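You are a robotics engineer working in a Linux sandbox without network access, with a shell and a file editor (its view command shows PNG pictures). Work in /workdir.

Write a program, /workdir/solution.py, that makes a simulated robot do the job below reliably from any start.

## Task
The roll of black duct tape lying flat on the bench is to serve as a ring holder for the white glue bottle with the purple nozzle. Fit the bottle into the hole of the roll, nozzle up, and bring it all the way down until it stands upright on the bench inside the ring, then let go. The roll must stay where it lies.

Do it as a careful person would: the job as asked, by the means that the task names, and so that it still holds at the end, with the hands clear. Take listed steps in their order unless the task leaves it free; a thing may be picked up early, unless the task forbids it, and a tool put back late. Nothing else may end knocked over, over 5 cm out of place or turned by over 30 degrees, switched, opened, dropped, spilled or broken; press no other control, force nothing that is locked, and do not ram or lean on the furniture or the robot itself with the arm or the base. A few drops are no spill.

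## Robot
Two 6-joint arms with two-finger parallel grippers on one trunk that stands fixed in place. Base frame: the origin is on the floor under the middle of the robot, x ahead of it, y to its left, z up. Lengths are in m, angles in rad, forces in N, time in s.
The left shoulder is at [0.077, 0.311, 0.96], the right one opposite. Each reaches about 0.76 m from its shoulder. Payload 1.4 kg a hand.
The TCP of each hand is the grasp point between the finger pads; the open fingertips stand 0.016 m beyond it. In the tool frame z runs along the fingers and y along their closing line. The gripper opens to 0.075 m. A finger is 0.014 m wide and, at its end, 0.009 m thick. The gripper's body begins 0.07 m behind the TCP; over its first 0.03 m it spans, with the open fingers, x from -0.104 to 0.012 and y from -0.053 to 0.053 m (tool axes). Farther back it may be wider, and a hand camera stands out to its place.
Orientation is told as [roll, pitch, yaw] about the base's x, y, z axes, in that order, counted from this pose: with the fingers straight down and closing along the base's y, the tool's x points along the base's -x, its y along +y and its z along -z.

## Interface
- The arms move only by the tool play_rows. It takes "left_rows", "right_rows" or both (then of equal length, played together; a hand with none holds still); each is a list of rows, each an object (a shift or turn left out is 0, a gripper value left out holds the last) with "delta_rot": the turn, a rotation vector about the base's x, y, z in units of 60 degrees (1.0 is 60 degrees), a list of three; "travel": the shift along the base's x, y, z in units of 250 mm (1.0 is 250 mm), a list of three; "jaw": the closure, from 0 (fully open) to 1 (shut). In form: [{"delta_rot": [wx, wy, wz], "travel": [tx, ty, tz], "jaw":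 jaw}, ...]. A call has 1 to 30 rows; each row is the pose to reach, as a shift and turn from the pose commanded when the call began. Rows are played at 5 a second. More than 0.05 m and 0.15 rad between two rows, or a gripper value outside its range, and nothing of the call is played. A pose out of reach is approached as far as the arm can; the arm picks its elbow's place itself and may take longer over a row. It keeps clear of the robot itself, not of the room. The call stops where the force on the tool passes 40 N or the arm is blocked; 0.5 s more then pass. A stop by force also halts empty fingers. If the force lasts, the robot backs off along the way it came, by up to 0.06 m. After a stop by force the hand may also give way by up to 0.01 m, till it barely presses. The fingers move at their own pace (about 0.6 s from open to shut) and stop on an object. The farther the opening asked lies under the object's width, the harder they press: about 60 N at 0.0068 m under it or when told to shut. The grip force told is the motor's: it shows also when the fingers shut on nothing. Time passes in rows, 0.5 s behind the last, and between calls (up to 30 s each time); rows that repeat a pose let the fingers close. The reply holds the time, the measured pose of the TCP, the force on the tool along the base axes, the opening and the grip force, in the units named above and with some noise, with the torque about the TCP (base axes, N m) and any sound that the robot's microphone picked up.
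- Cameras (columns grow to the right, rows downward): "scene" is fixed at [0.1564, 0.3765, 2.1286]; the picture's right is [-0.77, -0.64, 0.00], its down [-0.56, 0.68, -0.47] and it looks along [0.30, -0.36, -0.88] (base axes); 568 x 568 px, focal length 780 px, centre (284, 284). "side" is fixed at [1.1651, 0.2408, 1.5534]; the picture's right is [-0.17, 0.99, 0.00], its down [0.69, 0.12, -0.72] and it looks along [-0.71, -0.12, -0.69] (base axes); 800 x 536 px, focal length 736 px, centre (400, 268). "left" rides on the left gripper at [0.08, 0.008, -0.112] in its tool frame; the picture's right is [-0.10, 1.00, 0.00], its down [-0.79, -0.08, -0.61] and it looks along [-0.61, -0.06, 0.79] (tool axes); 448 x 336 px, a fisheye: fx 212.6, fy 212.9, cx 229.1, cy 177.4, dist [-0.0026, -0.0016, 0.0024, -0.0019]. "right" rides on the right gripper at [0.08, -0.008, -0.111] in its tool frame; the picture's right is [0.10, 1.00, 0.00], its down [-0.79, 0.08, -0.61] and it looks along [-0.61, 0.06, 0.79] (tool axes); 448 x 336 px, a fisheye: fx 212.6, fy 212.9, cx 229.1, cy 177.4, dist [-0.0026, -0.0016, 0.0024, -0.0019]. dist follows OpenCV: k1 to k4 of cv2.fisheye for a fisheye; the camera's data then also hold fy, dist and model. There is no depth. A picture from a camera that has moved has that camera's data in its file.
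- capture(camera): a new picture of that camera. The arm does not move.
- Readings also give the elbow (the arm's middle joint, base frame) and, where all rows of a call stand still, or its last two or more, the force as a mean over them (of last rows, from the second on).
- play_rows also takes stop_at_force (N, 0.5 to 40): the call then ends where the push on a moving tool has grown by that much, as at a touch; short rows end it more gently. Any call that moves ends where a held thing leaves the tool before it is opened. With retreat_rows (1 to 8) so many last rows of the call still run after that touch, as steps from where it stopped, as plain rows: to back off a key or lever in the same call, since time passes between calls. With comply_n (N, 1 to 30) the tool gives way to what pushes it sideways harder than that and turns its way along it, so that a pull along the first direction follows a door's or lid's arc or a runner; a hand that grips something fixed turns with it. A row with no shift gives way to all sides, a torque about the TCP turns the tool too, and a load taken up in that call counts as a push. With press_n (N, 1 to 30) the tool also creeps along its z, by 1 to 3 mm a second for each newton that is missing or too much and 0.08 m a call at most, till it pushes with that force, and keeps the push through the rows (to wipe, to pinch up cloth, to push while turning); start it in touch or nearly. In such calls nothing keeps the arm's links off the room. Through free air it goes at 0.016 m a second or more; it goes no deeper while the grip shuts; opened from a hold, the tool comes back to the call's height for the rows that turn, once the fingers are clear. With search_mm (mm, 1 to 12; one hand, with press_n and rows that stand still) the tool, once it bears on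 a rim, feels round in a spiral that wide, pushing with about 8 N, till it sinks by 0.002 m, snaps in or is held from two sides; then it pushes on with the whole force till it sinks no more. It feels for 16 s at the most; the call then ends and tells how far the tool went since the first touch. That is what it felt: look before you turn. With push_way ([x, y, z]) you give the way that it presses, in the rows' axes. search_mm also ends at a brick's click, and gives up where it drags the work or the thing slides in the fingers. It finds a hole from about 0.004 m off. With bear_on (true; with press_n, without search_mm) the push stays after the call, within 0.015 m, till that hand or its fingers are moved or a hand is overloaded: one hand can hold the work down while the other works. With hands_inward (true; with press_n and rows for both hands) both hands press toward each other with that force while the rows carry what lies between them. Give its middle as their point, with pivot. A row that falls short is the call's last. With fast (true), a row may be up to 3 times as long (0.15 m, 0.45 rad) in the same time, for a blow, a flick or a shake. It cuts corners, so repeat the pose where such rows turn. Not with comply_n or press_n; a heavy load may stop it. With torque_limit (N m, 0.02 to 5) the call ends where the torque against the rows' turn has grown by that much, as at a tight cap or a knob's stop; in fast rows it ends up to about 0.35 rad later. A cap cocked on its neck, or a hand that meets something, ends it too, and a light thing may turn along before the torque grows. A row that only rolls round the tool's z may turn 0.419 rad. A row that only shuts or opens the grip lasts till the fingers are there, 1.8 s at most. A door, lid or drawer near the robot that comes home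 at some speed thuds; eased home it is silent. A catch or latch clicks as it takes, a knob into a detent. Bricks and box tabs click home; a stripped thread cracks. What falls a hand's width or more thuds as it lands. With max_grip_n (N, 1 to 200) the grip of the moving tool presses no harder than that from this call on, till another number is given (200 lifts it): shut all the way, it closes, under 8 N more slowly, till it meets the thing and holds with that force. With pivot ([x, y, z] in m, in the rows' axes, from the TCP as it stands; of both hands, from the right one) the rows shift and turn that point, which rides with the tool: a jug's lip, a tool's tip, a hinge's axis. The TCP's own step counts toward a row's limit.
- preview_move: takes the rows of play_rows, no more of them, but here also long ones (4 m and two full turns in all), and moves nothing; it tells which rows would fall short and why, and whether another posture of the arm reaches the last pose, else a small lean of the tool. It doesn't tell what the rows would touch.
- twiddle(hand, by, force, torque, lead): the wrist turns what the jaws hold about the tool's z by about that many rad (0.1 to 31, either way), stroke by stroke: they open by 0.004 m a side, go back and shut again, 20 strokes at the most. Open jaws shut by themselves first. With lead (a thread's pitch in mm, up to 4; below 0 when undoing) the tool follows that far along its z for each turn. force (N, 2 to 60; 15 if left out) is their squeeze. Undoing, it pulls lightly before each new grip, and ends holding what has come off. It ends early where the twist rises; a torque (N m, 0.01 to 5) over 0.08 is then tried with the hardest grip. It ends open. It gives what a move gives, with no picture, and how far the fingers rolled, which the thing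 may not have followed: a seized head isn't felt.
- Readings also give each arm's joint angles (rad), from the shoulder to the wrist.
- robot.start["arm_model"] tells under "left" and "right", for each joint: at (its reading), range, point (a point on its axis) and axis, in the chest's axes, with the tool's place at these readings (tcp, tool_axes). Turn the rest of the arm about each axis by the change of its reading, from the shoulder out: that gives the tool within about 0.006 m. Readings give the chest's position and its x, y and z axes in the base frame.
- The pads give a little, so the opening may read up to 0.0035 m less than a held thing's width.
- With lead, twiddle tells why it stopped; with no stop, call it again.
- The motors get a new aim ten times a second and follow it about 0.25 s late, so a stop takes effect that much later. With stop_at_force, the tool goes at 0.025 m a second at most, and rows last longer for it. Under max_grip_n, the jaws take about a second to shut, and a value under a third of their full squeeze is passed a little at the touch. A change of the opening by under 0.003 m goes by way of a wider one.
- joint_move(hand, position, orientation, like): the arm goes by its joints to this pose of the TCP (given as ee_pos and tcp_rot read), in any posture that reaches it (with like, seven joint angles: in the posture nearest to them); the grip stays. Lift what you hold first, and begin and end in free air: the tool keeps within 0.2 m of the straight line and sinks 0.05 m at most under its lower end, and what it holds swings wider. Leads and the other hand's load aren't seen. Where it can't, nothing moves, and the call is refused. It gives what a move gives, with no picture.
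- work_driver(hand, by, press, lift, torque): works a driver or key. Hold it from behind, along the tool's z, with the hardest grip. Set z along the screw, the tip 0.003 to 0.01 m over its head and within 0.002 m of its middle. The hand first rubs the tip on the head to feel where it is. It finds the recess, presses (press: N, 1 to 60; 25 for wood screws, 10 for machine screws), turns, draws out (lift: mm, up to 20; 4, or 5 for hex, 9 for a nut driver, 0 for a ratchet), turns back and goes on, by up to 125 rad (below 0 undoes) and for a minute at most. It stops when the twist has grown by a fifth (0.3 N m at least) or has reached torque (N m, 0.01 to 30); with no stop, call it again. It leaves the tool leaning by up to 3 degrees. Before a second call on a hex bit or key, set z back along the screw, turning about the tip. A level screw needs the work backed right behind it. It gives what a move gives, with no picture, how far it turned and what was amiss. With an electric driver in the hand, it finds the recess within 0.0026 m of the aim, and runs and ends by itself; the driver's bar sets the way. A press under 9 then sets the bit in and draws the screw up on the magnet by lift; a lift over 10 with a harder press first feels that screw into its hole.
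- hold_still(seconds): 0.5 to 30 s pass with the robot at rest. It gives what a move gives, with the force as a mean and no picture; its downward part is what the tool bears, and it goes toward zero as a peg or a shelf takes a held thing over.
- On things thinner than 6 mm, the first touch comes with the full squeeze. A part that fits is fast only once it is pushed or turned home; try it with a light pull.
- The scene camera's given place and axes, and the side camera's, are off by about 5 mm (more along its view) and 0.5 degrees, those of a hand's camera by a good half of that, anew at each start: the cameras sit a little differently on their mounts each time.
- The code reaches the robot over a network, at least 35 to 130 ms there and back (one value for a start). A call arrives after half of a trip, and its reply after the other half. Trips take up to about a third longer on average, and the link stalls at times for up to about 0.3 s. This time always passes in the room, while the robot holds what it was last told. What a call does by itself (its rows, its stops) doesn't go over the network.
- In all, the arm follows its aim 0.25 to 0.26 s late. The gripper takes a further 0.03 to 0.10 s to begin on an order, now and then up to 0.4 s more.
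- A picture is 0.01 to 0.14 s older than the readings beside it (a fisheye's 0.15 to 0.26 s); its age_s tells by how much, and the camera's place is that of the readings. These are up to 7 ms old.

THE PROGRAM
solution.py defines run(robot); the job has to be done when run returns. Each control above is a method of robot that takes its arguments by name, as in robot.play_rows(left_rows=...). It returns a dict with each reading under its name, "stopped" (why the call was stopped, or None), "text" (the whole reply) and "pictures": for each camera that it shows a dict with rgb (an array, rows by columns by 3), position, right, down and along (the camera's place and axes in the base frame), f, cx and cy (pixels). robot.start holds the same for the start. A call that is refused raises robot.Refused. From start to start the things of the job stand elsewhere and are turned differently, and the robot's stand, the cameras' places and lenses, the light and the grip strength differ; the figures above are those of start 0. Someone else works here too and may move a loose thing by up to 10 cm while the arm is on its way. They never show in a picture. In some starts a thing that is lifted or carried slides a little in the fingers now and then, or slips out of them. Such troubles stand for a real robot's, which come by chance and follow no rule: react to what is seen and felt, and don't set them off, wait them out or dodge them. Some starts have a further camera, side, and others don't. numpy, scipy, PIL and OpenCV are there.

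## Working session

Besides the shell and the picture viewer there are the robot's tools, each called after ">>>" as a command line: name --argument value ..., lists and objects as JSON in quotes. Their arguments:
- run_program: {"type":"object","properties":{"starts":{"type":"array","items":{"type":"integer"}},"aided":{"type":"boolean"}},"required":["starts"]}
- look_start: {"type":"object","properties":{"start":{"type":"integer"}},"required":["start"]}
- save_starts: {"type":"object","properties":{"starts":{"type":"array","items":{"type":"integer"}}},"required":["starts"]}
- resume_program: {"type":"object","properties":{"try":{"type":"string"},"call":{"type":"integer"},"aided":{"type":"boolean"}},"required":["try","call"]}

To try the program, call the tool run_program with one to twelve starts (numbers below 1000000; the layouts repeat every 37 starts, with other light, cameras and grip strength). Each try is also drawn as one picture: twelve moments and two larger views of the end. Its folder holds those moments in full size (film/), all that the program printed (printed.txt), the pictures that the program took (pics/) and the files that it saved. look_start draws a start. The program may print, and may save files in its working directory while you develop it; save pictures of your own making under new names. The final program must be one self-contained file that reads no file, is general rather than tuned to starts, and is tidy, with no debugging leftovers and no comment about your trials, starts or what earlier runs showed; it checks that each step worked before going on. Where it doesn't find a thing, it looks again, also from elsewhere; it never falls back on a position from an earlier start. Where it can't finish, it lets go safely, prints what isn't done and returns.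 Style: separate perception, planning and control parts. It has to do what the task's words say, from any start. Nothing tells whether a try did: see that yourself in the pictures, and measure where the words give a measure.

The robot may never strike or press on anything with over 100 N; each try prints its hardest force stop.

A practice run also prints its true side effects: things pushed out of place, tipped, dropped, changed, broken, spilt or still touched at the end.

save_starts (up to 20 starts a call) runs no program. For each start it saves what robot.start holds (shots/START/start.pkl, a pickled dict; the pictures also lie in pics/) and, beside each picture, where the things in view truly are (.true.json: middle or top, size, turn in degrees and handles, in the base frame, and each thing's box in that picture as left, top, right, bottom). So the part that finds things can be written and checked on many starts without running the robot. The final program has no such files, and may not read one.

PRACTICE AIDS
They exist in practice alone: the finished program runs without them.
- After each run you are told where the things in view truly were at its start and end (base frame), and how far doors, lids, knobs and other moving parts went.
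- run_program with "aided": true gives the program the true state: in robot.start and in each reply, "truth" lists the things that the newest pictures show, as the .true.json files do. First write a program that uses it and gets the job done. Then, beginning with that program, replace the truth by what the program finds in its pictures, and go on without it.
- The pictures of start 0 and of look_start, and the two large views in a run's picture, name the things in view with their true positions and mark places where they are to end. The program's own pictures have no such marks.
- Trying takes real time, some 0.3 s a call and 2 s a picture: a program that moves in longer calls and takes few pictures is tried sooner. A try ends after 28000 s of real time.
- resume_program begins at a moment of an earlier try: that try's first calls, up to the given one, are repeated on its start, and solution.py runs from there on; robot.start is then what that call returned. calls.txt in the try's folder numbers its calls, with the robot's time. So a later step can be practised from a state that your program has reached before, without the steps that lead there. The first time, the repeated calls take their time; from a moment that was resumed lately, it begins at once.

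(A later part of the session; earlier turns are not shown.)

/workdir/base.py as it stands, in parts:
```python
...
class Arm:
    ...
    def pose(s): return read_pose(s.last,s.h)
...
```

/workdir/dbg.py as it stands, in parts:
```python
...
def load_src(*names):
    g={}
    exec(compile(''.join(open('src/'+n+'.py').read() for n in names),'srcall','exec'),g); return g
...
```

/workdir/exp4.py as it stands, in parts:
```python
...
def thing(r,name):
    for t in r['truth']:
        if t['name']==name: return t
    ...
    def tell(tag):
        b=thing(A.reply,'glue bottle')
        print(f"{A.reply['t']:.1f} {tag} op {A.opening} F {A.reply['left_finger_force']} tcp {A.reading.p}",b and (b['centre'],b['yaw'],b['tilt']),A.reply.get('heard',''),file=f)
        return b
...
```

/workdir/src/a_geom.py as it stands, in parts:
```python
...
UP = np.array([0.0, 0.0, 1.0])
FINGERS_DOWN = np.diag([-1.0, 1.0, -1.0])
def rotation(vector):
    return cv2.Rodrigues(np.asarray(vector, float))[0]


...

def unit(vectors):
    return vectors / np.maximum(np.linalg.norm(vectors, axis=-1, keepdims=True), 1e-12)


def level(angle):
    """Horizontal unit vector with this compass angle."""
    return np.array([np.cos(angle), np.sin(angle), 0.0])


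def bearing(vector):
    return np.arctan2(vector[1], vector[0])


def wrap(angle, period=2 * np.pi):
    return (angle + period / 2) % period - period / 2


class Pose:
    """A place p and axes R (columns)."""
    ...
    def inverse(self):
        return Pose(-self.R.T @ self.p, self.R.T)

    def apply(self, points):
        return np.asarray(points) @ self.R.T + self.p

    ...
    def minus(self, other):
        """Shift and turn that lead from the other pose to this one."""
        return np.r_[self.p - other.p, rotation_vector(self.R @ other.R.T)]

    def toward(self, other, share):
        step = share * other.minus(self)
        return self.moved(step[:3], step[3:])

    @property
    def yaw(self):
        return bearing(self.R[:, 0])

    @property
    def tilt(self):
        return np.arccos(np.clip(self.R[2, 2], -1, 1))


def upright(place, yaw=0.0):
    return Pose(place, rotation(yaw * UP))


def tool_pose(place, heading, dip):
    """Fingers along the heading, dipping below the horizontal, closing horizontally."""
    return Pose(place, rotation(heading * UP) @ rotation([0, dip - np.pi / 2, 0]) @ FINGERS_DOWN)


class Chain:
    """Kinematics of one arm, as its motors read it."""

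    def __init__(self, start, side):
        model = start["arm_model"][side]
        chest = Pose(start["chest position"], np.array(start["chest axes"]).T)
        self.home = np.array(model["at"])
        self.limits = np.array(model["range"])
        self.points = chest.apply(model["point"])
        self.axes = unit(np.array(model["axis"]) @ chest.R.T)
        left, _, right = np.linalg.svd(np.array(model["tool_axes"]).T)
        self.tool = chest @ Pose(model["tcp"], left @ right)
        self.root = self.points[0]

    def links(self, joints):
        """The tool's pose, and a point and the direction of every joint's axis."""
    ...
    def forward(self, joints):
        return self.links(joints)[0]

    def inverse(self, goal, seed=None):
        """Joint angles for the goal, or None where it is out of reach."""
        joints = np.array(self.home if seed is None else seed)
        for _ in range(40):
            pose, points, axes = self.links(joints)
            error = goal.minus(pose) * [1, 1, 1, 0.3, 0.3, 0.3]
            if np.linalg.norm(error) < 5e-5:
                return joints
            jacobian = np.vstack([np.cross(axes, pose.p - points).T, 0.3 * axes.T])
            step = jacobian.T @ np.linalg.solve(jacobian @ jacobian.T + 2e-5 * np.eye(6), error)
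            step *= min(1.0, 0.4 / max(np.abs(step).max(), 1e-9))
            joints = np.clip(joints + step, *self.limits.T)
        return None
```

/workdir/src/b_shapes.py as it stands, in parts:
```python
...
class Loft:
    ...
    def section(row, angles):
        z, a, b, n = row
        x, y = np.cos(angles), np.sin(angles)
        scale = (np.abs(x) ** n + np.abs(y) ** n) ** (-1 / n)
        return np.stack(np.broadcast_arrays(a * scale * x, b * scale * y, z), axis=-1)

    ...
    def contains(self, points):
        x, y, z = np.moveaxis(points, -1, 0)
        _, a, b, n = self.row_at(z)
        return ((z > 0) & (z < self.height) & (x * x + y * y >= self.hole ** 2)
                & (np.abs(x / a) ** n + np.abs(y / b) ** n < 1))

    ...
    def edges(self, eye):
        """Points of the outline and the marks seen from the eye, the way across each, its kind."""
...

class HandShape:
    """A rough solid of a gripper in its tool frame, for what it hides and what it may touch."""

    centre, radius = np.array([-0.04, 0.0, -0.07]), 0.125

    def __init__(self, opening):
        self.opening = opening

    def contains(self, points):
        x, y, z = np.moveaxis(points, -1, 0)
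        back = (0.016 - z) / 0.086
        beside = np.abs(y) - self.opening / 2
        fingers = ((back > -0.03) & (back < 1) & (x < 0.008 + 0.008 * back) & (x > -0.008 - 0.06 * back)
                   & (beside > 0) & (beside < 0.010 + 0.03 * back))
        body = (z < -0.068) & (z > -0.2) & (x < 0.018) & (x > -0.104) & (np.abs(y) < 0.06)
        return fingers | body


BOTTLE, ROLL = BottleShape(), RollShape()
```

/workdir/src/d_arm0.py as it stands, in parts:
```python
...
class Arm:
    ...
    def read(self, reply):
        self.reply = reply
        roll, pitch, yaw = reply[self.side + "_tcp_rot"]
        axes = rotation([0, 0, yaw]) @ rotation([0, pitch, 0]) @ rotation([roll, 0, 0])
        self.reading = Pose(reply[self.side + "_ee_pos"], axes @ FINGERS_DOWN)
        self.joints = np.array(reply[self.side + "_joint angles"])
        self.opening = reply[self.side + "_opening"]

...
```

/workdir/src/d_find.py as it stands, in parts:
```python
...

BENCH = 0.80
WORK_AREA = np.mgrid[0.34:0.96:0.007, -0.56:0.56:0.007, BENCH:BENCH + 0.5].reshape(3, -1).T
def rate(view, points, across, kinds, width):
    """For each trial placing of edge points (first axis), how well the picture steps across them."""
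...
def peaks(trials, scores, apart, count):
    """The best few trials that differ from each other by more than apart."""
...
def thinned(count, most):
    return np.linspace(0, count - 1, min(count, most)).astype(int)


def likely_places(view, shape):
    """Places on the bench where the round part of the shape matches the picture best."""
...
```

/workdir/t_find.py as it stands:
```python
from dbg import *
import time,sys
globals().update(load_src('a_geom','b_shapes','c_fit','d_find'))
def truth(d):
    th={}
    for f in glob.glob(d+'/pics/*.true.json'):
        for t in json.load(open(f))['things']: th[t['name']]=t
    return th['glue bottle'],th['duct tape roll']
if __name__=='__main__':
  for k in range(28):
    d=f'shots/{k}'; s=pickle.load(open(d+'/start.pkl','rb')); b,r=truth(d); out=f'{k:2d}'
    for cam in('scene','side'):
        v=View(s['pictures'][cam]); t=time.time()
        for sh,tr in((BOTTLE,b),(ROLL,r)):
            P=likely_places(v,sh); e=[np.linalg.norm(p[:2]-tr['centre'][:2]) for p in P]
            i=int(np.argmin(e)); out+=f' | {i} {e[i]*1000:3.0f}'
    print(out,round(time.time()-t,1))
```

```bash
cd /workdir && cp src/c_fit.py src/c_fit_old.py && cat > src/c_fit.py <<'E'


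# ----------------------------------------------------------------------------
# Perception: fitting the shapes to pictures
# ----------------------------------------------------------------------------

class Body:
    """Something whose pose a fit adjusts. A shape makes it show; an anchor carries it."""

    def __init__(self, pose, shape=None, anchor=None):
        self.pose, self.shape, self.anchor = pose, shape, anchor


def slack(shift, turn):
    """How far a pose may be off: along and about x, y and z."""
    return np.r_[np.broadcast_to(shift, 3), np.broadcast_to(turn, 3)]


class View(Body):
    """A picture with its camera; the pose's axes are right, down and along."""

    def __init__(self, picture):
        axes = np.column_stack([picture["right"], picture["down"], picture["along"]])
        super().__init__(Pose(picture["position"], squared_up(axes)))
        self.told = self.pose
        self.focal = np.array([picture["f"], picture.get("fy", picture["f"])], float)
        self.middle = np.array([picture["cx"], picture["cy"]], float) - 0.5
        self.fisheye = picture.get("model") == "fisheye"
        self.dist = np.array(picture.get("dist", ()), float)
        self.rgb = picture["rgb"]
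        red, green, blue = np.moveaxis(cv2.GaussianBlur(self.rgb.astype(np.float32), (0, 0), 0.6), -1, 0)
        grey = (red + green + blue) / 3
        purple = np.clip(np.minimum(blue - green, 2 * (red - green)) / (blue + 25), 0, 1)
        brown = np.clip((red - blue) / (red + 25), 0, 1)
        self.layers = np.dstack([grey / 255, purple, brown])

    def project(self, points):
        local = (points - self.pose.p) @ self.pose.R
        if self.fisheye:
            off = np.maximum(np.hypot(local[..., 0], local[..., 1]), 1e-9)
            angle = np.arctan2(off, local[..., 2])
            scale = angle * np.polyval(np.r_[self.dist[::-1], 1], np.minimum(angle, 1.3) ** 2) / off
        else:
            scale = 1 / np.maximum(local[..., 2], 1e-3)
        return local[..., :2] * scale[..., None] * self.focal + self.middle

    def shows(self, pixels, margin=3):
        height, width = self.layers.shape[:2]
        inside = np.all((pixels > margin) & (pixels < np.array([width, height]) - 1 - margin), axis=-1)
        if self.fisheye:
            inside &= np.linalg.norm(pixels - self.middle, axis=-1) < 0.49 * width - margin
        return inside

    def sample(self, pixels):
        grid = pixels.reshape(len(pixels), -1, 2).astype(np.float32)
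        values = cv2.remap(self.layers, grid, None, cv2.INTER_LINEAR, borderMode=cv2.BORDER_REPLICATE)
        return values.reshape(pixels.shape[:-1] + (3,))


def hidden(eye, points, bodies):
    """Which points lie behind one of the bodies."""
    result = np.zeros(len(points), bool)
    for body in bodies:
        frame, shape = body.pose.inverse(), body.shape
        local = frame.apply(points)
        sight = frame.apply(eye) - local
        length = np.linalg.norm(sight, axis=1)
        sight /= length[:, None]
        middle = np.sum((shape.centre - local) * sight, axis=1)
        half = shape.radius ** 2 - np.sum((shape.centre - local) ** 2, axis=1) + middle ** 2
        half = np.sqrt(np.maximum(half, 0))
        near, far = np.maximum(middle - half, 0.002), np.minimum(middle + half, length - 0.04)
        rays = np.flatnonzero((far > near) & ~result)
        steps = np.linspace(near[rays], far[rays], 28, axis=1)
        result[rays] = shape.contains(local[rays, None] + steps[..., None] * sight[rays, None]).any(axis=1)
    return result


def step_height(change, brightness, kinds):
    """How much a change of a view's layers across an edge looks like that kind of edge."""
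    grey, purple, brown = np.moveaxis(change, -1, 0)
    grey = grey / (0.25 + 0.5 * brightness)
    return np.choose(kinds, [
        np.sqrt(grey ** 2 + 0.2 * (purple ** 2 + brown ** 2)),
        np.maximum(-purple, 0) * (0.6 + 2 * np.abs(grey)),
        np.maximum(grey, 0),
        np.maximum(-brown - grey, 0) * (brown < 0)])


class Edges:
    """A thing's edges as one view should show them, and the picture's steps near each."""

    def __init__(self, view, thing, scenery, reach=5):
        self.view, self.thing = view, thing
        local, across, kinds = thing.shape.edges(thing.pose.inverse().apply(view.pose.p))
        pixels = view.project(thing.pose.apply(local))
        keep = np.unique(np.round(pixels / 2.5).astype(int) @ [4, 40000] + kinds, return_index=True)[1]
        self.whole = len(keep)
        keep = keep[view.shows(pixels[keep])]
        outside = thing.pose.apply(local[keep] + 0.0008 * across[keep])
        keep = keep[~hidden(view.pose.p, outside, {thing, *scenery})]
        self.local, self.across, self.kinds, self.pixels = local[keep], across[keep], kinds[keep], pixels[keep]
        self.count = len(keep)
        self.normals = unit(view.project(thing.pose.apply(self.local + 0.0005 * self.across)) - self.pixels)
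        self.reach = reach
        self.offsets = self.strength = np.zeros((0, 1))
        if self.count:
            self.find_steps()

    def find_steps(self):
        """Across each edge point: where steps of the right kind sit, and how clear they are."""
        along = np.arange(-self.reach - 1.5, self.reach + 1.75, 0.5)
        line = self.pixels[:, None] + along[:, None] * self.normals[:, None]
        tangent = self.normals[:, None, ::-1] * [1, -1]
        values = np.mean([self.view.sample(line + k * tangent) for k in (-1.2, 0.0, 1.2)], axis=0)
        brightness = values[..., 0].mean(axis=1, keepdims=True)
        height = step_height(values[:, 4:] - values[:, :-4], brightness, self.kinds[:, None])
        before, here, after = height[:, :-2], height[:, 1:-1], height[:, 2:]
        peak = (here > before) & (here >= after) & self.view.shows(line[:, 3:-3], margin=1)
        self.offsets = along[3:-3] + peak * 0.25 * (after - before) / np.maximum(2 * here - before - after, 1e-6)
        self.strength = peak * here ** 2 / (here ** 2 + 0.10 ** 2)

    def match(self, spread):
        """Offset from each edge point to the steps near it, and how far they are trusted."""
        pixels = self.view.project(self.thing.pose.apply(self.local))
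        gaps = self.offsets - np.sum((pixels - self.pixels) * self.normals, axis=1)[:, None]
        votes = self.strength * np.exp(-0.5 * (gaps / spread) ** 2)
        total = votes.sum(axis=1)
        return np.sum(votes * gaps, axis=1) / (total + 1e-9), total / (total + 0.25)

    def slopes(self):
        """The edge points, and the pixels that each moves across its edge when it is shifted."""
        points = self.thing.pose.apply(self.local)
        moved = self.view.project(points[:, None] + 1e-4 * np.eye(3)) - self.view.project(points)[:, None]
        return points, np.sum(moved * self.normals[:, None], axis=-1) / 1e-4

    def support(self):
        """For each edge point, how much better than chance the picture has a step on it."""
        near = np.max(self.strength * np.exp(-0.5 * (self.offsets / 0.9) ** 2), axis=1)
        return near - 0.55 * self.strength.sum(axis=1) / self.reach


def fit(slacks, views, things, scenery, spreads):
    """Moves the bodies in slacks till the things' edges lie on the pictures' steps.

    The spreads are the widths in pixels within which steps attract, stage by stage.
    """
    slots = {body: slice(6 * k, 6 * k + 6) for k, body in enumerate(slacks)}
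    beliefs = {body: body.anchor.pose.inverse() @ body.pose if body.anchor else body.pose for body in slacks}

    def belief_equations(body):
        rows = np.zeros((6, 6 * len(slots)))
        rows[:, slots[body]] = np.eye(6)
        if body.anchor in slots:
            carried = np.eye(6)
            carried[:3, 3:] = np.cross(np.eye(3), body.pose.p - body.anchor.pose.p).T
            rows[:, slots[body.anchor]] = -carried
        expected = body.anchor.pose @ beliefs[body] if body.anchor else beliefs[body]
        return np.c_[rows, expected.minus(body.pose)] / slacks[body][:, None]

    def edge_equations(edges, spread):
        gaps, trust = edges.match(spread)
        points, slopes = edges.slopes()
        rows = np.zeros((edges.count, 6 * len(slots)))
        for body, sign in ((edges.thing, 1), (edges.view, -1)):
            if body in slots:
                rows[:, slots[body]] = sign * np.c_[slopes, np.cross(points - body.pose.p, slopes)]
        return np.c_[rows, gaps] * np.sqrt(trust)[:, None] / (1.5 * spread)

    for spread in spreads:
        found = [Edges(view, thing, scenery, int(2.5 * spread + 2)) for view in views for thing in things]
        for _ in range(4):
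            system = np.vstack([belief_equations(body) for body in slots]
                               + [edge_equations(edges, spread) for edges in found if edges.count])
            rows, errors = system[:, :-1], system[:, -1]
            step = np.linalg.solve(rows.T @ rows, rows.T @ errors)
            for body, slot in slots.items():
                body.pose = body.pose.moved(step[slot][:3], step[slot][3:])


def agreement(views, things, scenery):
    """How well the things' edges show in the views: about 0.1 by chance, 0.3 and more when right."""
    support = np.concatenate([Edges(view, thing, scenery).support() for view in views for thing in things])
    return support.sum() / (len(support) + 10)


def fit_from_best(body, starts, leeway, views, things, scenery, spreads):
    """Fits one body from each starting pose and leaves it at the best result."""
    results = []
    for body.pose in starts:
        fit({body: leeway}, views, things, scenery, spreads)
        results.append((agreement(views, things, scenery), body.pose))
    score, body.pose = max(results, key=lambda result: result[0])
    return score
E
python - <<'E'
s=open('/workdir/src/a_geom.py').read()
s=s.replace('''def unit(vectors):''','''def squared_up(axes):
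    """The rotation nearest to axes that were rounded."""
    left, _, right = np.linalg.svd(axes)
    return left @ right


def unit(vectors):''').replace('''        left, _, right = np.linalg.svd(np.array(model["tool_axes"]).T)
        self.tool = chest @ Pose(model["tcp"], left @ right)
''','''        self.tool = chest @ Pose(model["tcp"], squared_up(np.array(model["tool_axes"]).T))
''')
open('/workdir/src/a_geom.py','w').write(s)
E
cat > t_find2.py <<'E'
from t_find import *
from multiprocessing import Pool
def one(k):
    d=f'shots/{k}'; s=pickle.load(open(d+'/start.pkl','rb')); b,r=truth(d); out=''
    for cam in('scene','side'):
        v=View(s['pictures'][cam]); t=time.time(); out+=f'{k:2d} {cam:5s}'
        for sh,tr in((ROLL,r),(BOTTLE,b)):
            res=[]
            for p in likely_places(v,sh):
                x=Body(upright(p),sh)
                starts=[upright(p,y) for y in np.radians(np.arange(0,360,30))] if sh is BOTTLE else [upright(p)]
                sc=fit_from_best(x,starts,slack([.02,.02,.006],[.01,.01,.4]),[v],[x],[],(2.5,1.5,1))
                res.append((sc,np.linalg.norm(x.pose.p[:2]-tr['centre'][:2]),np.degrees(wrap(x.pose.yaw-np.radians(tr.get('yaw') or 0)))))
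            res.sort(reverse=True)
            wrong=max([x[0] for x in res if x[1]>0.03]+[0])
            out+=f' | {res[0][0]:.2f} (wrong {wrong:.2f}) e {res[0][1]*1000:3.0f}'+(f' yaw {res[0][2]:4.0f}' if sh is BOTTLE else '')
        out+=f' {time.time()-t:.1f}s   '
    return out
if __name__=='__main__':
    print('\n'.join(Pool(2).map(one,range(28))))
E
OMP_NUM_THREADS=1 OPENBLAS_NUM_THREADS=1 python t_find2.py
```

```text
 0 scene | 0.71 (wrong 0.14) e  12 | 0.45 (wrong 0.11) e  11 yaw    1 3.3s    0 side  | 0.77 (wrong 0.17) e   3 | 0.64 (wrong 0.14) e   3 yaw   -0 3.2s   
 1 scene | 0.59 (wrong 0.11) e  14 | 0.47 (wrong 0.09) e  16 yaw   -1 3.2s    1 side  | 0.74 (wrong 0.08) e   2 | 0.51 (wrong 0.02) e   5 yaw   -0 2.8s   
 2 scene | 0.56 (wrong 0.12) e   7 | 0.45 (wrong 0.20) e   8 yaw   -0 2.6s    2 side  | 0.71 (wrong 0.08) e   6 | 0.65 (wrong 0.18) e   4 yaw   -0 2.4s   
 3 scene | 0.74 (wrong 0.07) e   1 | 0.41 (wrong 0.04) e   3 yaw    2 2.9s    3 side  | 0.77 (wrong 0.08) e   7 | 0.59 (wrong 0.14) e   6 yaw    1 3.3s   
 4 scene | 0.70 (wrong 0.16) e   7 | 0.56 (wrong 0.13) e   8 yaw   -1 3.3s    4 side  | 0.75 (wrong 0.08) e   3 | 0.65 (wrong 0.19) e   5 yaw    0 3.0s   
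 5 scene | 0.72 (wrong 0.07) e   9 | 0.65 (wrong 0.20) e  11 yaw    0 3.2s    5 side  | 0.65 (wrong 0.13) e   3 | 0.63 (wrong 0.11) e   5 yaw   -0 3.2s   
 6 scene | 0.76 (wrong 0.10) e  11 | 0.44 (wrong 0.11) e  14 yaw    0 2.8s    6 side  | 0.77 (wrong 0.08) e   6 | 0.57 (wrong 0.08) e   9 yaw    0 3.0s   
 7 scene | 0.60 (wrong 0.13) e  19 | 0.43 (wrong 0.12) e  18 yaw  174 2.6s    7 side  | 0.56 (wrong 0.08) e  13 | 0.62 (wrong 0.12) e  12 yaw   -0 3.1s   
 8 scene | 0.72 (wrong 0.10) e  16 | 0.40 (wrong 0.17) e  18 yaw    2 3.0s    8 side  | 0.77 (wrong 0.08) e   8 | 0.54 (wrong 0.09) e   9 yaw    1 3.1s   
 9 scene | 0.75 (wrong 0.11) e   6 | 0.39 (wrong 0.09) e   6 yaw    2 2.8s    9 side  | 0.75 (wrong 0.09) e   4 | 0.53 (wrong 0.13) e   7 yaw    2 2.7s   
10 scene | 0.76 (wrong 0.09) e   6 | 0.45 (wrong 0.09) e   7 yaw    1 2.6s   10 side  | 0.74 (wrong 0.10) e   2 | 0.53 (wrong 0.15) e   5 yaw    0 2.9s   
11 scene | 0.66 (wrong 0.17) e   5 | 0.50 (wrong 0.12) e   2 yaw   -1 3.2s   11 side  | 0.70 (wrong 0.12) e   1 | 0.69 (wrong 0.16) e   4 yaw    0 3.6s   
12 scene | 0.75 (wrong 0.11) e   4 | 0.48 (wrong 0.15) e   2 yaw   -1 3.1s   12 side  | 0.73 (wrong 0.10) e   0 | 0.65 (wrong 0.10) e   0 yaw   -0 3.0s   
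13 scene | 0.77 (wrong 0.11) e   6 | 0.45 (wrong 0.16) e   8 yaw    0 3.4s   13 side  | 0.76 (wrong 0.12) e   3 | 0.63 (wrong 0.24) e   1 yaw   -1 3.0s   
14 scene | 0.75 (wrong 0.08) e  10 | 0.56 (wrong 0.10) e  10 yaw    1 2.7s   14 side  | 0.76 (wrong 0.12) e   4 | 0.50 (wrong 0.10) e   4 yaw    1 3.2s   
15 scene | 0.67 (wrong 0.08) e   7 | 0.58 (wrong 0.16) e  10 yaw    0 3.2s   15 side  | 0.79 (wrong 0.11) e   2 | 0.60 (wrong 0.11) e   7 yaw    1 3.3s   
16 scene | 0.70 (wrong 0.08) e  13 | 0.48 (wrong 0.11) e  12 yaw    1 2.9s   16 side  | 0.76 (wrong 0.12) e   4 | 0.61 (wrong 0.20) e   3 yaw    1 3.6s   
17 scene | 0.74 (wrong 0.14) e   5 | 0.42 (wrong 0.11) e   6 yaw   -0 3.1s   17 side  | 0.75 (wrong 0.07) e   1 | 0.60 (wrong 0.10) e   2 yaw    0 3.3s   
18 scene | 0.67 (wrong 0.17) e   8 | 0.59 (wrong 0.16) e   8 yaw   -0 3.0s   18 side  | 0.77 (wrong 0.07) e   2 | 0.58 (wrong 0.07) e   2 yaw   -1 3.3s   
19 scene | 0.72 (wrong 0.13) e   7 | 0.47 (wrong 0.06) e   4 yaw    0 3.1s   19 side  | 0.64 (wrong 0.04) e   5 | 0.55 (wrong 0.14) e   9 yaw   -0 2.9s   
20 scene | 0.71 (wrong 0.08) e  12 | 0.51 (wrong 0.07) e  11 yaw   -0 3.0s   20 side  | 0.63 (wrong 0.17) e   6 | 0.59 (wrong 0.15) e   5 yaw    0 3.4s   
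21 scene | 0.76 (wrong 0.11) e  15 | 0.43 (wrong 0.12) e  20 yaw   -1 3.1s   21 side  | 0.74 (wrong 0.11) e   8 | 0.58 (wrong 0.21) e   6 yaw    0 3.6s   
22 scene | 0.76 (wrong 0.09) e   5 | 0.46 (wrong 0.12) e   3 yaw   -0 3.2s   22 side  | 0.66 (wrong 0.10) e  10 | 0.61 (wrong 0.12) e   5 yaw   -0 3.5s   
23 scene | 0.77 (wrong 0.15) e   6 | 0.48 (wrong 0.15) e   8 yaw   -0 2.9s   23 side  | 0.73 (wrong 0.12) e   6 | 0.64 (wrong 0.16) e   7 yaw   -1 3.1s   
24 scene | 0.77 (wrong 0.14) e   8 | 0.63 (wrong 0.10) e   8 yaw    0 2.9s   24 side  | 0.74 (wrong 0.13) e   3 | 0.56 (wrong 0.11) e   3 yaw    0 3.2s   
25 scene | 0.76 (wrong 0.09) e  14 | 0.34 (wrong 0.11) e  15 yaw   -0 3.0s   25 side  | 0.73 (wrong 0.11) e   5 | 0.55 (wrong 0.14) e   3 yaw    0 3.3s   
26 scene | 0.73 (wrong 0.08) e  11 | 0.37 (wrong 0.24) e  11 yaw    3 2.9s   26 side  | 0.75 (wrong 0.10) e   5 | 0.62 (wrong 0.13) e   4 yaw   -0 2.6s   
27 scene | 0.78 (wrong 0.08) e   5 | 0.49 (wrong 0.08) e   6 yaw    1 2.8s   27 side  | 0.65 (wrong 0.10) e   5 | 0.62 (wrong 0.08) e   2 yaw   -1 3.0s   
```

```bash
cd /workdir && python - <<'E'
from dbg import *
globals().update(load_src('a_geom'))
s=pickle.load(open('shots/0/start.pkl','rb'))
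C={h:Chain(s,h) for h in('left','right')}
for f in sorted(glob.glob('runs/00[67]*/log.pkl')):
    L=pickle.load(open(f,'rb'))
    E=np.array([np.r_[(C[e[1]].forward(e[4]).minus(C[e[1]].forward(e[3])))*[1000,1000,1000,57,57,57],e[8]] for e in L])
    H=E[(E[:,6]>0)&(np.abs(E[:,2])<9)][:,:6]; F=E[E[:,6]==0][:,:6]
    if len(H)<8: continue
    print(f[5:17],len(H),'held mean',H.mean(0).round(1),'sd',H.std(0).round(1),'free mean',F.mean(0).round(1)[:3],'sd',F.std(0).round(1)[:3])
E
```

```text
006_start101 17 held mean [ 0.2  0.2  0.7  0.  -0.   0. ] sd [0.7 0.7 1.9 0.1 0.3 0.2] free mean [-0.4 -0.7 -1.7] sd [0.8 0.5 2.9]
006_start21/ 8 held mean [-0.4  0.6  2.6  0.2 -0.3  0. ] sd [0.8 1.7 1.9 0.2 0.2 0.2] free mean [-0.7  0.4 -1.6] sd [0.3 0.9 2.6]
006_start53/ 9 held mean [ 0.1  1.   2.5  0.2 -0.4  0.1] sd [0.6 1.  1.9 0.3 0.4 0.2] free mean [-0.3  1.2 -1.6] sd [0.4 0.6 2.3]
006_start58/ 17 held mean [-0.7  0.5  1.1 -0.  -0.1  0. ] sd [0.9 0.7 1.9 0.2 0.2 0.1] free mean [-0.8  0.1 -1.6] sd [0.4 1.3 1.8]
006_start64/ 17 held mean [-0.5  0.1  1.2  0.1 -0.   0. ] sd [0.9 0.6 2.1 0.2 0.3 0.1] free mean [-1.  -0.3 -2. ] sd [0.8 1.  2.4]
006_start90/ 8 held mean [ 0.3  1.2  1.1  0.1 -0.2  0.2] sd [0.6 2.1 1.6 0.3 0.2 0.4] free mean [-0.7 -1.  -1.8] sd [1.  1.5 2.3]
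007_start10/ 81 held mean [-0.4  0.4  0.3  0.1  0.1  0.1] sd [0.9 0.8 1.8 0.2 0.3 0.2] free mean [ 0.1 -0.2 -0.7] sd [0.6 0.9 2.2]
007_start11/ 79 held mean [-0.  -0.4  1.6 -0.  -0.2  0. ] sd [1.  1.1 3.3 0.2 0.4 0.2] free mean [-0.7 -0.7 -0.9] sd [0.9 0.9 0.9]
007_start18/ 81 held mean [ 1.  -0.1  2.  -0.1 -0.4 -0. ] sd [1.  1.  1.8 0.1 0.3 0.1] free mean [-0.2  0.1 -1.2] sd [0.6 1.  1.5]
007_start2/l 81 held mean [ 0.5 -0.1  1.  -0.1 -0.2 -0. ] sd [0.7 0.7 2.5 0.1 0.3 0.2] free mean [-0.7  0.  -1.4] sd [0.5 0.6 3. ]
007_start22/ 55 held mean [ 0.9 -0.4  2.5 -0.1 -0.4  0. ] sd [0.7 0.9 1.8 0.1 0.3 0.1] free mean [-0.4 -0.  -1.3] sd [0.7 0.8 1.9]
007_start9/l 81 held mean [ 0.9 -0.2  2.2 -0.  -0.3 -0. ] sd [1.4 1.2 2.9 0.1 0.4 0.2] free mean [-0.5 -0.  -0.7] sd [0.9 1.  1.3]
```

```bash
cd /workdir && python - <<'E'
s=open('src/c_fit.py').read()
old=s[s.index("class Body:"):s.index("def slack(")]
s=s.replace(old,'''class Body:
    """Something with a pose, which may ride on another body. A shape makes it show in pictures."""

    def __init__(self, pose, shape=None, carrier=None):
        self.shape, self.carrier = shape, carrier
        self.pose = pose

    @property
    def pose(self):
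        return self.carrier.pose @ self.local if self.carrier else self.local

    @pose.setter
    def pose(self, pose):
        self.local = self.carrier.pose.inverse() @ pose if self.carrier else pose

    def ride_on(self, carrier):
        pose, self.carrier = self.pose, carrier
        self.pose = pose

    def lineage(self):
        return [self] + (self.carrier.lineage() if self.carrier else [])


''')
s=s.replace('''class View(Body):
    """A picture with its camera; the pose's axes are right, down and along."""

    def __init__(self, picture):
        axes = np.column_stack([picture["right"], picture["down"], picture["along"]])
        super().__init__(Pose(picture["position"], squared_up(axes)))
        self.told = self.pose
''','''def camera_pose(picture):
    axes = np.column_stack([picture["right"], picture["down"], picture["along"]])
    return Pose(picture["position"], squared_up(axes))


class View(Body):
    """A picture with its camera; the pose's axes are right, down and along."""

    def __init__(self, picture, pose, carrier=None):
        super().__init__(pose, carrier=carrier)
''')
s=s.replace('''        local = (points - self.pose.p) @ self.pose.R
''','''        local = self.pose.inverse().apply(points)
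''')
old=s[s.index("    beliefs = {body"):s.index("    def edge_equations")]
s=s.replace(old,'''    beliefs = {body: Body(body.pose, carrier=body.carrier) for body in slacks}

    def belief_equations(body):
        rows = np.zeros((6, 6 * len(slots)))
        rows[:, slots[body]] = np.eye(6)
        return np.c_[rows, beliefs[body].pose.minus(body.pose)] / slacks[body][:, None]

''')
s=s.replace('''        for body, sign in ((edges.thing, 1), (edges.view, -1)):
            if body in slots:
                rows[:, slots[body]] = sign * np.c_[slopes, np.cross(points - body.pose.p, slopes)]
''','''        for end, sign in ((edges.thing, 1), (edges.view, -1)):
            for body in slots.keys() & end.lineage():
                rows[:, slots[body]] += sign * np.c_[slopes, np.cross(points - body.pose.p, slopes)]
''')
s=s.replace('''    for body.pose in starts:
        fit(''','''    for start in starts:
        body.pose = start
        fit(''')
s=s.replace("        self.whole = len(keep)\n","")
open('src/c_fit.py','w').write(s)

s=open('src/b_shapes.py').read()
old=s[s.index("class HandShape:"):s.index("BOTTLE, ROLL =")]
s=s.replace(old,'''class HandShape:
    """A rough solid of a gripper in its tool frame, for what it hides and what it may touch."""

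    centre, radius = np.array([-0.01, 0.0, -0.09]), 0.15
    CAMERA = np.array([0.08, 0.0, -0.12])
    # Balls that enclose the open fingers, the body, the wrist and the camera: x, y, z, radius.
    BALLS = np.array([(0.0, 0.043, 0.006, 0.012), (0.0, -0.043, 0.006, 0.012),
                      (-0.015, 0.045, -0.035, 0.028), (-0.015, -0.045, -0.035, 0.028),
                      (-0.075, 0.03, -0.1, 0.04), (-0.075, -0.03, -0.1, 0.04),
                      (-0.02, 0.03, -0.1, 0.04), (-0.02, -0.03, -0.1, 0.04),
                      (-0.045, 0.0, -0.17, 0.05), (-0.07, 0.0, -0.23, 0.06),
                      (0.035, 0.0, -0.14, 0.025), (*CAMERA, 0.028)])

    def __init__(self, opening):
        self.opening = opening

    def contains(self, points):
        x, y, z = np.moveaxis(points, -1, 0)
        back = (0.016 - z) / 0.086
        beside = np.abs(y) - self.opening / 2
        fingers = ((back > -0.03) & (back < 1) & (x < 0.008 + 0.008 * back) & (x > -0.008 - 0.06 * back)
                   & (beside > 0) & (beside < 0.010 + 0.03 * back))
        body = (z < -0.068) & (z > -0.2) & (x < 0.018) & (x > -0.104) & (np.abs(y) < 0.06)
        return fingers | body | (np.linalg.norm(points - self.CAMERA, axis=-1) < 0.022)


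''')
open('src/b_shapes.py','w').write(s)

s=open('src/a_geom.py').read()
s=s.replace('''    @property
    def tilt(self):''','''    @property
    def heading(self):
        """Of a tool: the compass angle that its fingers point to."""
        return bearing(np.cross(self.R[:, 1], UP))

    @property
    def tilt(self):''')
s=s.replace('''        joints = np.array(self.home if seed is None else seed)
        for _ in range(40):
            pose, points, axes = self.links(joints)
            error = goal.minus(pose) * [1, 1, 1, 0.3, 0.3, 0.3]
            if np.linalg.norm(error) < 5e-5:
                return joints
''','''        joints, miss = np.array(self.home if seed is None else seed), np.inf
        for _ in range(40):
            pose, points, axes = self.links(joints)
            error = goal.minus(pose) * [1, 1, 1, 0.3, 0.3, 0.3]
            last, miss = miss, np.linalg.norm(error)
            if miss < 5e-5:
                return joints
            if miss > last:
                break
''')
s=s.replace('''def upright(place, yaw=0.0):''','''def steps_between(start, goal, stride):
    """Poses on the straight way to the goal, a stride apart at most; 1 rad counts as 0.3 m."""
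    change = goal.minus(start)
    count = int(max(np.linalg.norm(change[:3]), 0.3 * np.linalg.norm(change[3:])) / stride) + 1
    return [start.toward(goal, k / count) for k in range(1, count + 1)]


def upright(place, yaw=0.0):''')
s=s.replace('''class Chain:''','''def backed(tool, back, rise):
    """A tool's pose drawn back level against its heading, and raised."""
    return tool.moved(rise * UP - back * level(tool.heading))


def distance(a, b):
    """Horizontal distance between two places."""
    return np.linalg.norm((a - b)[..., :2], axis=-1)


class Chain:''')
open('src/a_geom.py','w').write(s)
E
cat >> src/d_find.py <<'E'


def find(view, shape, scenery):
    """Searches a whole picture for a thing standing on the bench; gives its pose or None."""
    yaws = np.radians(np.arange(0, 360, 30)) if shape is BOTTLE else [0.0]
    leeway = slack([0.02, 0.02, 0.03], 0.06) if view.carrier else slack([0.02, 0.02, 0.006], 0.01)
    leeway[5] = 0.4
    best, pose = FOUND, None
    for place in likely_places(view, shape):
        thing = Body(upright(place), shape)
        starts = [upright(place, yaw) for yaw in yaws]
        score = fit_from_best(thing, starts, leeway, [view], [thing], scenery, (2.5, 1.5, 1.0))
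        if score > best:
            best, pose = score, upright([*thing.pose.p[:2], BENCH], thing.pose.yaw)
    return pose


def likely_turns(view, things, scenery, span):
    """Turns of a camera about itself that lay the things' edges best on its picture."""
    found = [Edges(view, thing, scenery) for thing in things]
    keep = thinned(sum(edges.count for edges in found), 160)
    if len(keep) < 20:
        return []
    eye = view.pose.p
    points = np.concatenate([edges.thing.pose.apply(edges.local) for edges in found])[keep] - eye
    across = np.concatenate([edges.across @ edges.thing.pose.R.T for edges in found])[keep]
    kinds = np.concatenate([edges.kinds for edges in found])[keep]
    swings = np.arange(-span, span, 0.012)
    turns = np.stack(np.meshgrid(swings, swings, [-0.3 * span, 0, 0.3 * span]), axis=-1).reshape(-1, 3)
    turns = turns @ view.pose.R.T
    matrices = np.array([rotation(turn) for turn in turns])
    return peaks(turns, rate(view, points @ matrices + eye, across @ matrices, kinds, 3.0), 0.05, 3)
E
sed -i 's/^BENCH = 0.80$/BENCH = 0.80\nFOUND = 0.27/' src/d_find.py
cat > src/e_world.py <<'E'


# ----------------------------------------------------------------------------
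# Perception: keeping track of the things and the hands
# ----------------------------------------------------------------------------

SIDES = ("left", "right")
CONFIRMED = 0.17


class Setback(Exception):
    """A step did not work; the message says what was seen or felt."""


def tool_reading(reply, side):
    roll, pitch, yaw = reply[side + "_tcp_rot"]
    axes = rotation([0, 0, yaw]) @ rotation([0, pitch, 0]) @ rotation([roll, 0, 0])
    return Pose(reply[side + "_ee_pos"], axes @ FINGERS_DOWN)


class Hand(Body):
    """A gripper's true pose. It rides on the motors' reading, off by what the pictures show.

    The doubt in that offset, up to 1, grows as the hand moves and shrinks with each look.
    """

    def __init__(self, start, side):
        reading = tool_reading(start, side)
        super().__init__(reading, HandShape(start[side + "_opening"]), Body(reading))
        self.mount = reading.inverse() @ camera_pose(start["pictures"][side])
        self.doubt = 1.0

    def follow(self, reading):
        step = reading.minus(self.carrier.pose)
        self.doubt = min(1.0, self.doubt + np.linalg.norm(step[:3]) / 0.35 + np.linalg.norm(step[3:]) / 1.5)
        self.carrier.pose = reading

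    def reading_for(self, pose):
        return pose @ self.local.inverse()

    def leeway(self):
        return self.doubt * slack(0.010, 0.06)


class World:
    """Where the bottle, the roll and the hands are, as far as the pictures tell."""

    def __init__(self, robot):
        self.robot = robot
        self.fixed_cameras = sorted(set(robot.start["pictures"]) - set(SIDES))
        self.hands = {side: Hand(robot.start, side) for side in SIDES}
        self.bottle, self.roll = Body(Pose(), BOTTLE), Body(Pose(), ROLL)
        self.things = [self.bottle, self.roll]
        self.scenery = [*self.things, *self.hands.values()]

    def view(self, camera):
        picture = self.robot.capture(camera=camera)["pictures"][camera]
        hand = self.hands.get(camera)
        if hand is None:
            return View(picture, camera_pose(picture))
        hand.follow(camera_pose(picture) @ hand.mount.inverse())
        return View(picture, hand.pose @ hand.mount, hand)

    def survey(self, cameras):
        """Searches for both things afresh, if possible in one picture. Tells whether it found them."""
        for hand in self.hands.values():
            hand.local, hand.doubt = Pose(), 1.0
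        bottle = roll = None
        for camera in cameras:
            view, scenery = self.view(camera), list(self.hands.values())
            seen_bottle = find(view, BOTTLE, scenery)
            seen_roll = find(view, ROLL, scenery + ([Body(seen_bottle, BOTTLE)] if seen_bottle else []))
            bottle, roll = seen_bottle or bottle, seen_roll or roll
            if seen_bottle and seen_roll:
                break
        if bottle and roll:
            self.bottle.pose, self.roll.pose = bottle, roll
        return bool(bottle and roll)

    def look(self, slide=0.018):
        """Measures things and hands with both hand cameras; a held bottle may have slid this far."""
        views = [self.view(side) for side in SIDES]
        for view in views:
            if view.carrier.doubt > 0.3:
                self.find_hand(view)
        slacks = {hand: hand.leeway() for hand in self.hands.values()}
        slacks[self.roll] = slack([0.001, 0.001, 0.0001], 0.0005)
        if self.bottle.carrier:
            slacks[self.bottle] = slack(0.004, [0.04, 0.04, 0.15])
            starts = [self.bottle.pose.moved(-depth * UP) for depth in np.arange(0, slide + 0.001, 0.006)]
            fit_from_best(self.bottle, starts, slacks[self.bottle], views, [self.bottle], self.scenery,
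                          (4.0, 2.5, 1.5))
        else:
            slacks[self.bottle] = slack([0.004, 0.004, 0.001], [0.005, 0.005, 0.15])
        fit(slacks, views, self.things, self.scenery, (4.0, 2.5, 1.5, 1.0, 1.0))
        self.confirm(views)
        for hand in self.hands.values():
            hand.doubt = 0.1

    def find_hand(self, view):
        """Corrects a hand that has moved far, by the things that its camera shows."""
        hand, eye = view.carrier, view.pose.p
        things = [thing for thing in self.things if thing.carrier is not hand]
        turns = likely_turns(view, things, self.scenery, 0.18 * hand.doubt)
        starts = [Pose(eye - rotation(turn) @ eye, rotation(turn)) @ hand.pose for turn in turns]
        before = hand.pose
        score = fit_from_best(hand, [before, *starts], hand.leeway(), [view], things, self.scenery,
                              (5.0, 3.5, 2.5, 1.5))
        if score < CONFIRMED:
            hand.pose = before

    def confirm(self, views):
        for thing, name in zip(self.things, ("bottle", "roll")):
            if agreement(views, [thing], self.scenery) < CONFIRMED:
                raise Setback(f"the {name} does not show where it was expected")

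    def offset_from_hole(self):
        """From the middle of the hole's floor to the middle of the bottle's foot."""
        return self.bottle.pose.p - self.roll.pose.p

    def bottle_is_in_ring(self):
        offset = self.offset_from_hole()
        return np.hypot(*offset[:2]) < 0.016 and abs(offset[2]) < 0.005 and self.bottle.pose.tilt < 0.1
E
cat > src/f_plan.py <<'E'


# ----------------------------------------------------------------------------
# Planning
# ----------------------------------------------------------------------------

BODY_GRIP, CAP_GRIP = 0.084, BOTTLE.CAP_MIDDLE
# The dips of the fingers to try for each height of grip, with a cost for each.
DIPS = {BODY_GRIP: {0.44: 0.0, 0.35: 0.5, 0.54: 0.5}, CAP_GRIP: {0.44: 0.0, 0.26: 0.5, 0.09: 1.5}}
MOST_SKEW = 0.55
APPROACH = ((0.13, 0.04), (0.075, 0.005), (-0.002, 0.0))
RETREAT = (0.11, 0.03)
CARRY_HEIGHT, HOP_HEIGHT, BESIDE_ROLL = 0.012, ROLL.HEIGHT + 0.016, 0.10
ELBOW, LEAST_BEND = 3, 0.45


class Transfer:
    """One way to take the bottle and set it down again, in the ring or at a better place."""

    def __init__(self, side, height, dip, heading, place, last_heading, cost):
        self.side, self.height, self.dip, self.cost = side, height, dip, cost
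        self.heading, self.place, self.last_heading = heading, place, last_heading

    def tool(self, foot, heading):
        return tool_pose(foot + self.height * UP, heading, self.dip)

    def approach(self, bottle):
        grasp = tool_pose(bottle.apply(self.height * UP), self.heading, self.dip)
        return [backed(grasp, *stage) for stage in APPROACH]


def other(side):
    return SIDES[1 - SIDES.index(side)]


def way_through(poses, stride=0.03):
    return poses[:1] + [pose for a, b in zip(poses, poses[1:]) for pose in steps_between(a, b, stride)]


def hand_balls(poses):
    centres = np.concatenate([pose.apply(HandShape.BALLS[:, :3]) for pose in poses])
    return centres, np.tile(HandShape.BALLS[:, 3], len(poses))


def clearance(poses, things=(), other_hand=()):
    """Least room between a hand at these poses and the bench, the things and the other hand."""
    centres, radii = hand_balls(poses)
    room = centres[:, 2] - BENCH
    for thing in things:
        local = thing.pose.inverse().apply(centres)
        beside = np.maximum(np.hypot(local[:, 0], local[:, 1]) - thing.shape.rows[:, 1].max(), 0)
        room = np.minimum(room, np.hypot(beside, np.maximum(local[:, 2] - thing.shape.height, 0)))
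    if other_hand:
        others, sizes = hand_balls(other_hand)
        gaps = np.linalg.norm(centres[:, None] - others, axis=-1) - sizes
        room = np.minimum(room, gaps.min(axis=1) - 0.025)
    return np.min(room - radii)


class Planner:
    def __init__(self, start, world):
        self.chains = {side: Chain(start, side) for side in SIDES}
        self.world = world
        self.known_holds = {}

    def reaches(self, side, poses):
        joints = None
        for pose in poses:
            joints = self.chains[side].inverse(pose, joints)
            if joints is None or joints[ELBOW] < LEAST_BEND:
                return False
        return True

    def holds(self, side, foot, height, dip):
        """The headings at which an arm can hold a bottle standing there, with a cost for each."""
        key = (side, *np.round(foot, 3), height, dip)
        if key not in self.known_holds:
            chain, holds = self.chains[side], {}
            for swing in np.radians(np.arange(-60, 61, 10)):
                heading = bearing(foot - chain.root) + swing
                joints = chain.inverse(tool_pose(foot + (height + 0.03) * UP, heading, dip))
                if joints is not None and joints[ELBOW] > LEAST_BEND + 0.1:
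                    holds[heading] = (swing / 0.7) ** 2 + (max(1.1 - joints[ELBOW], 0) / 0.35) ** 2
            self.known_holds[key] = holds
        return self.known_holds[key]

    def transfers(self, side, height, foot, place):
        for dip, cost in DIPS[height].items():
            for heading, first_cost in self.holds(side, foot, height, dip).items():
                for last_heading, last_cost in self.holds(side, place, height, dip).items():
                    total = cost + first_cost + last_cost + 0.5 * (last_heading - heading) ** 2
                    yield Transfer(side, height, dip, heading, place, last_heading, total)

    def beside_roll(self, foot):
        """Where the bottle, carried low from there, is raised to get over the rim."""
        roll = self.world.roll.pose.p
        return roll + (foot - roll) * min(1.0, BESIDE_ROLL / distance(foot, roll))

    def goes_into_ring(self, transfer):
        return distance(transfer.place, self.world.roll.pose.p) < ROLL.HOLE

    def carrying_poses(self, transfer, foot):
        feet = [transfer.place + CARRY_HEIGHT * UP, transfer.place]
        if self.goes_into_ring(transfer):
            beside = self.beside_roll(foot)
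            feet = [beside + CARRY_HEIGHT * UP, beside + HOP_HEIGHT * UP,
                    transfer.place + HOP_HEIGHT * UP, transfer.place]
        poses = [transfer.tool(foot + CARRY_HEIGHT * UP, transfer.heading)]
        poses += [transfer.tool(place, transfer.last_heading) for place in feet]
        return poses + [backed(poses[-1], *RETREAT)]

    def best(self, transfers, bottle):
        """The cheapest of the transfers whose whole way is free and within reach."""
        for transfer in sorted(transfers, key=lambda transfer: transfer.cost):
            poses = transfer.approach(bottle) + self.carrying_poses(transfer, bottle.p)
            if clearance(way_through(poses), [self.world.roll]) > 0.012 and self.reaches(transfer.side, poses):
                return transfer
        return None

    def insertion(self, bottle, height):
        """The best way to put the bottle from this pose straight into the ring."""
        transfers = []
        for side in SIDES:
            for transfer in self.transfers(side, height, bottle.p, self.world.roll.pose.p):
                skew = abs(wrap(transfer.heading - bottle.yaw, np.pi)) if height == BODY_GRIP else 0.0
                transfer.cost += (skew / 0.35) ** 2
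                if skew < MOST_SKEW:
                    transfers.append(transfer)
        return self.best(transfers, bottle)

    def staging(self, bottle):
        """The best way to turn the bottle by its cap, or bring it nearer, for a grip on its body.

        It is set down only on the line to the roll, where the bench is sure to be.
        """
        transfers = []
        beside = self.beside_roll(bottle.p)
        for place in np.linspace(bottle.p, beside, 1 + int(distance(bottle.p, beside) / 0.05)):
            for chain in self.chains.values():
                yaw = bearing(place - chain.root)
                sequel = self.insertion(upright(place, yaw), BODY_GRIP)
                for side in SIDES if sequel else ():
                    for transfer in self.transfers(side, CAP_GRIP, bottle.p, place):
                        skew = wrap(bottle.yaw + transfer.last_heading - transfer.heading - yaw, np.pi)
                        transfer.cost += sequel.cost + (skew / 0.2) ** 2 + 10 * distance(place, bottle.p)
                        if abs(skew) < 0.5 * MOST_SKEW:
                            transfers.append(transfer)
        return self.best(transfers, bottle)

    def next_transfer(self):
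        bottle = self.world.bottle.pose
        transfer = self.insertion(bottle, BODY_GRIP) or self.staging(bottle) or self.insertion(bottle, CAP_GRIP)
        if transfer is None:
            raise Setback("no arm can take the bottle to the roll")
        return transfer

    def rest_pose(self, side):
        outward = np.sign(self.chains[side].root[1])
        return tool_pose([0.30, 0.36 * outward, BENCH + 0.24], -0.5 * outward, 0.95)

    def overlook_pose(self, side):
        outward = np.sign(self.chains[side].root[1])
        return tool_pose([0.44, 0.18 * outward, BENCH + 0.33], -0.15 * outward, 1.1)

    def watch_pose(self, side, working_poses):
        """A pose for the free hand that shows the things from the side, clear of the working hand."""
        roll, outward = self.world.roll.pose, np.sign(self.chains[side].root[1])
        rim = roll.apply(ROLL.section(ROLL.rows[-1], np.linspace(0, 2 * np.pi, 24)))
        working, options = way_through(working_poses), []
        for heading in -outward * np.radians(np.arange(20, 91, 10)):
            for gap in np.arange(0.18, 0.52, 0.04):
                pose = tool_pose(roll.p - gap * level(heading) + 0.16 * UP, heading, 0.7)
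                blocked = hidden(pose.apply(HandShape.CAMERA), rim, [self.world.bottle]).mean()
                parallel = abs(np.cos(heading - working[-1].heading))
                swing = heading - bearing(pose.p - self.chains[side].root)
                options.append((gap + 0.3 * blocked + 0.15 * parallel ** 2 + 0.05 * swing ** 2, pose))
        for _, pose in sorted(options, key=lambda option: option[0]):
            if clearance([pose], self.world.things, working) > 0.04 and self.reaches(side, [pose]):
                return pose
        return self.rest_pose(side)

    def route(self, side, goal):
        """Waypoints that bring an empty hand to the goal without touching anything."""
        start, rest = self.world.hands[side].pose, self.rest_pose(side)
        obstacles = self.world.things, [self.world.hands[other(side)].pose]
        room = min(0.03, clearance([start, goal], *obstacles) - 0.003)
        away, near = backed(start, 0.08, 0.04), backed(goal, 0.08, 0.04)
        high = [Pose([*pose.p[:2], BENCH + 0.3], pose.R) for pose in (start, goal)]
        for vias in ([], [near], [away], [away, near], [rest], [away, rest, near], high):
            way = way_through([start, *vias, goal])
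            if clearance(way, *obstacles) > room and self.reaches(side, way[1:]):
                return [*vias, goal]
        raise Setback(f"the {side} hand has no free way")
E
cat > t_plan.py <<'E'
from t_find import *
globals().update(load_src('a_geom','b_shapes','c_fit','d_find','e_world','f_plan'))
from multiprocessing import Pool
class R: pass
def one(k):
    d=f'shots/{k}'; s=pickle.load(open(d+'/start.pkl','rb')); b,r=truth(d); out=f'{k:2d}'
    rob=R(); rob.start=s; W=World(rob); P=Planner(s,W); t=time.time()
    W.bottle.pose=upright([*b['centre'][:2],.8],np.radians(b['yaw'])); W.roll.pose=upright([*r['centre'][:2],.8])
    D=np.degrees
    try:
      for i in range(3):
        T=P.next_transfer(); B=W.bottle.pose; o=other(T.side)
        poses=T.approach(B)+P.carrying_poses(T,B.p)
        w=P.watch_pose(o,poses); n1=len(P.route(o,w)); W.hands[o].pose=w
        n2=len(P.route(T.side,poses[0])); W.hands[T.side].pose=poses[-1]
        out+=f' | {T.side[0]} {"body" if T.height<.1 else "cap"} dip{D(T.dip):.0f} h{D(T.heading):.0f}>{D(T.last_heading):.0f} sk{D(wrap(T.heading-B.yaw,np.pi)):.0f} c{T.cost:.1f} w({distance(w.p,W.roll.pose.p):.2f},{D(w.heading):.0f}) r{n1}{n2}'
        if P.goes_into_ring(T):
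            W.bottle.pose=upright(P.beside_roll(B.p),T.last_heading); w=P.watch_pose(o,poses[4:]); n=len(P.route(o,w))
            out+=f' w({distance(w.p,W.roll.pose.p):.2f},{D(w.heading):.0f}) r{n}'; break
        out+=f' d{distance(T.place,B.p):.2f}'
        W.bottle.pose=upright(T.place,B.yaw+T.last_heading-T.heading)
    except Setback as e: out+=' SETBACK '+str(e)
    return out+f' {time.time()-t:.0f}s'
if __name__=='__main__':
    print('\n'.join(Pool(2).map(one,range(28))))
E
export OMP_NUM_THREADS=1 OPENBLAS_NUM_THREADS=1; python t_plan.py
```

```text
 0 | r body dip20 h52>30 sk-31 c4.6 w(0.30,-50) r11 w(0.26,-40) r1 1s
 1 | r cap dip15 h17>19 sk10 c1.2 w(0.18,-60) r11 w(0.18,-60) r1 2s
 2 | r body dip25 h64>38 sk-18 c1.7 w(0.26,-30) r12 w(0.26,-40) r1 1s
 3 | l body dip20 h-70>-30 sk11 c3.1 w(0.18,50) r11 w(0.18,50) r1 1s
 4 | r body dip20 h56>32 sk-14 c1.7 w(0.38,-40) r11 w(0.26,-40) r1 1s
 5 | l body dip25 h-24>-40 sk-7 c0.3 w(0.18,40) r11 w(0.18,40) r1 1s
 6 | l body dip20 h-43>-35 sk27 c3.3 w(0.18,40) r11 w(0.18,40) r1 1s
 7 | l body dip25 h14>-24 sk-10 c1.1 w(0.18,50) r11 w(0.18,50) r1 1s
 8 | l body dip25 h-64>-42 sk16 c2.3 w(0.18,40) r11 w(0.18,40) r1 1s
 9 | l cap dip15 h-48>-6 sk-24 c4.8 w(0.18,60) r11 d0.22 | r body dip25 h25>17 sk7 c0.2 w(0.30,-40) r11 w(0.30,-40) r1 4s
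10 | l body dip25 h14>-22 sk-10 c0.7 w(0.18,50) r11 w(0.18,50) r1 1s
11 | l body dip25 h9>-19 sk-3 c0.4 w(0.18,50) r11 w(0.18,50) r1 1s
12 | r body dip25 h57>25 sk-3 c0.8 w(0.30,-40) r11 w(0.34,-20) r1 1s
13 | l cap dip5 h8>-28 sk-50 c5.4 w(0.18,40) r11 d0.21 | r body dip20 h21>13 sk-1 c0.6 w(0.30,-50) r11 w(0.30,-50) r1 5s
14 | r body dip20 h-25>5 sk30 c5.0 w(0.50,-60) r11 w(0.34,-40) r1 2s
15 | l body dip25 h-57>-32 sk8 c1.4 w(0.18,40) r11 w(0.18,40) r1 1s
16 | l body dip25 h2>-23 sk-10 c0.7 w(0.18,50) r11 w(0.18,50) r1 1s
17 | l cap dip25 h6>-43 sk-81 c3.2 w(0.18,40) r11 d0.11 | r body dip25 h29>23 sk-8 c0.7 w(0.26,-50) r11 w(0.26,-50) r1 2s
18 | l body dip25 h-6>-29 sk1 c0.1 w(0.18,50) r11 w(0.18,50) r1 1s
19 | l body dip25 h-52>-36 sk4 c0.6 w(0.18,40) r11 w(0.18,40) r1 1s
20 | l body dip25 h-50>-35 sk13 c1.0 w(0.18,40) r11 w(0.18,40) r1 1s
21 | r body dip20 h28>21 sk4 c1.2 w(0.38,-50) r11 w(0.30,-40) r1 1s
22 | l body dip25 h-60>-35 sk31 c4.0 w(0.18,40) r11 w(0.18,40) r1 1s
23 | l body dip20 h-24>-34 sk5 c1.1 w(0.18,40) r11 w(0.18,40) r1 1s
24 | l cap dip25 h-24>-13 sk-46 c1.3 w(0.18,50) r11 d0.10 | r body dip25 h31>14 sk-3 c0.1 w(0.34,-60) r11 w(0.34,-40) r1 4s
25 | l body dip20 h-12>-31 sk3 c1.0 w(0.18,40) r11 w(0.18,40) r1 1s
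26 | l body dip25 h-24>-36 sk1 c0.0 w(0.18,40) r11 w(0.18,40) r1 1s
27 | r body dip25 h29>24 sk5 c0.1 w(0.34,-50) r11 w(0.30,-30) r1 1s
```

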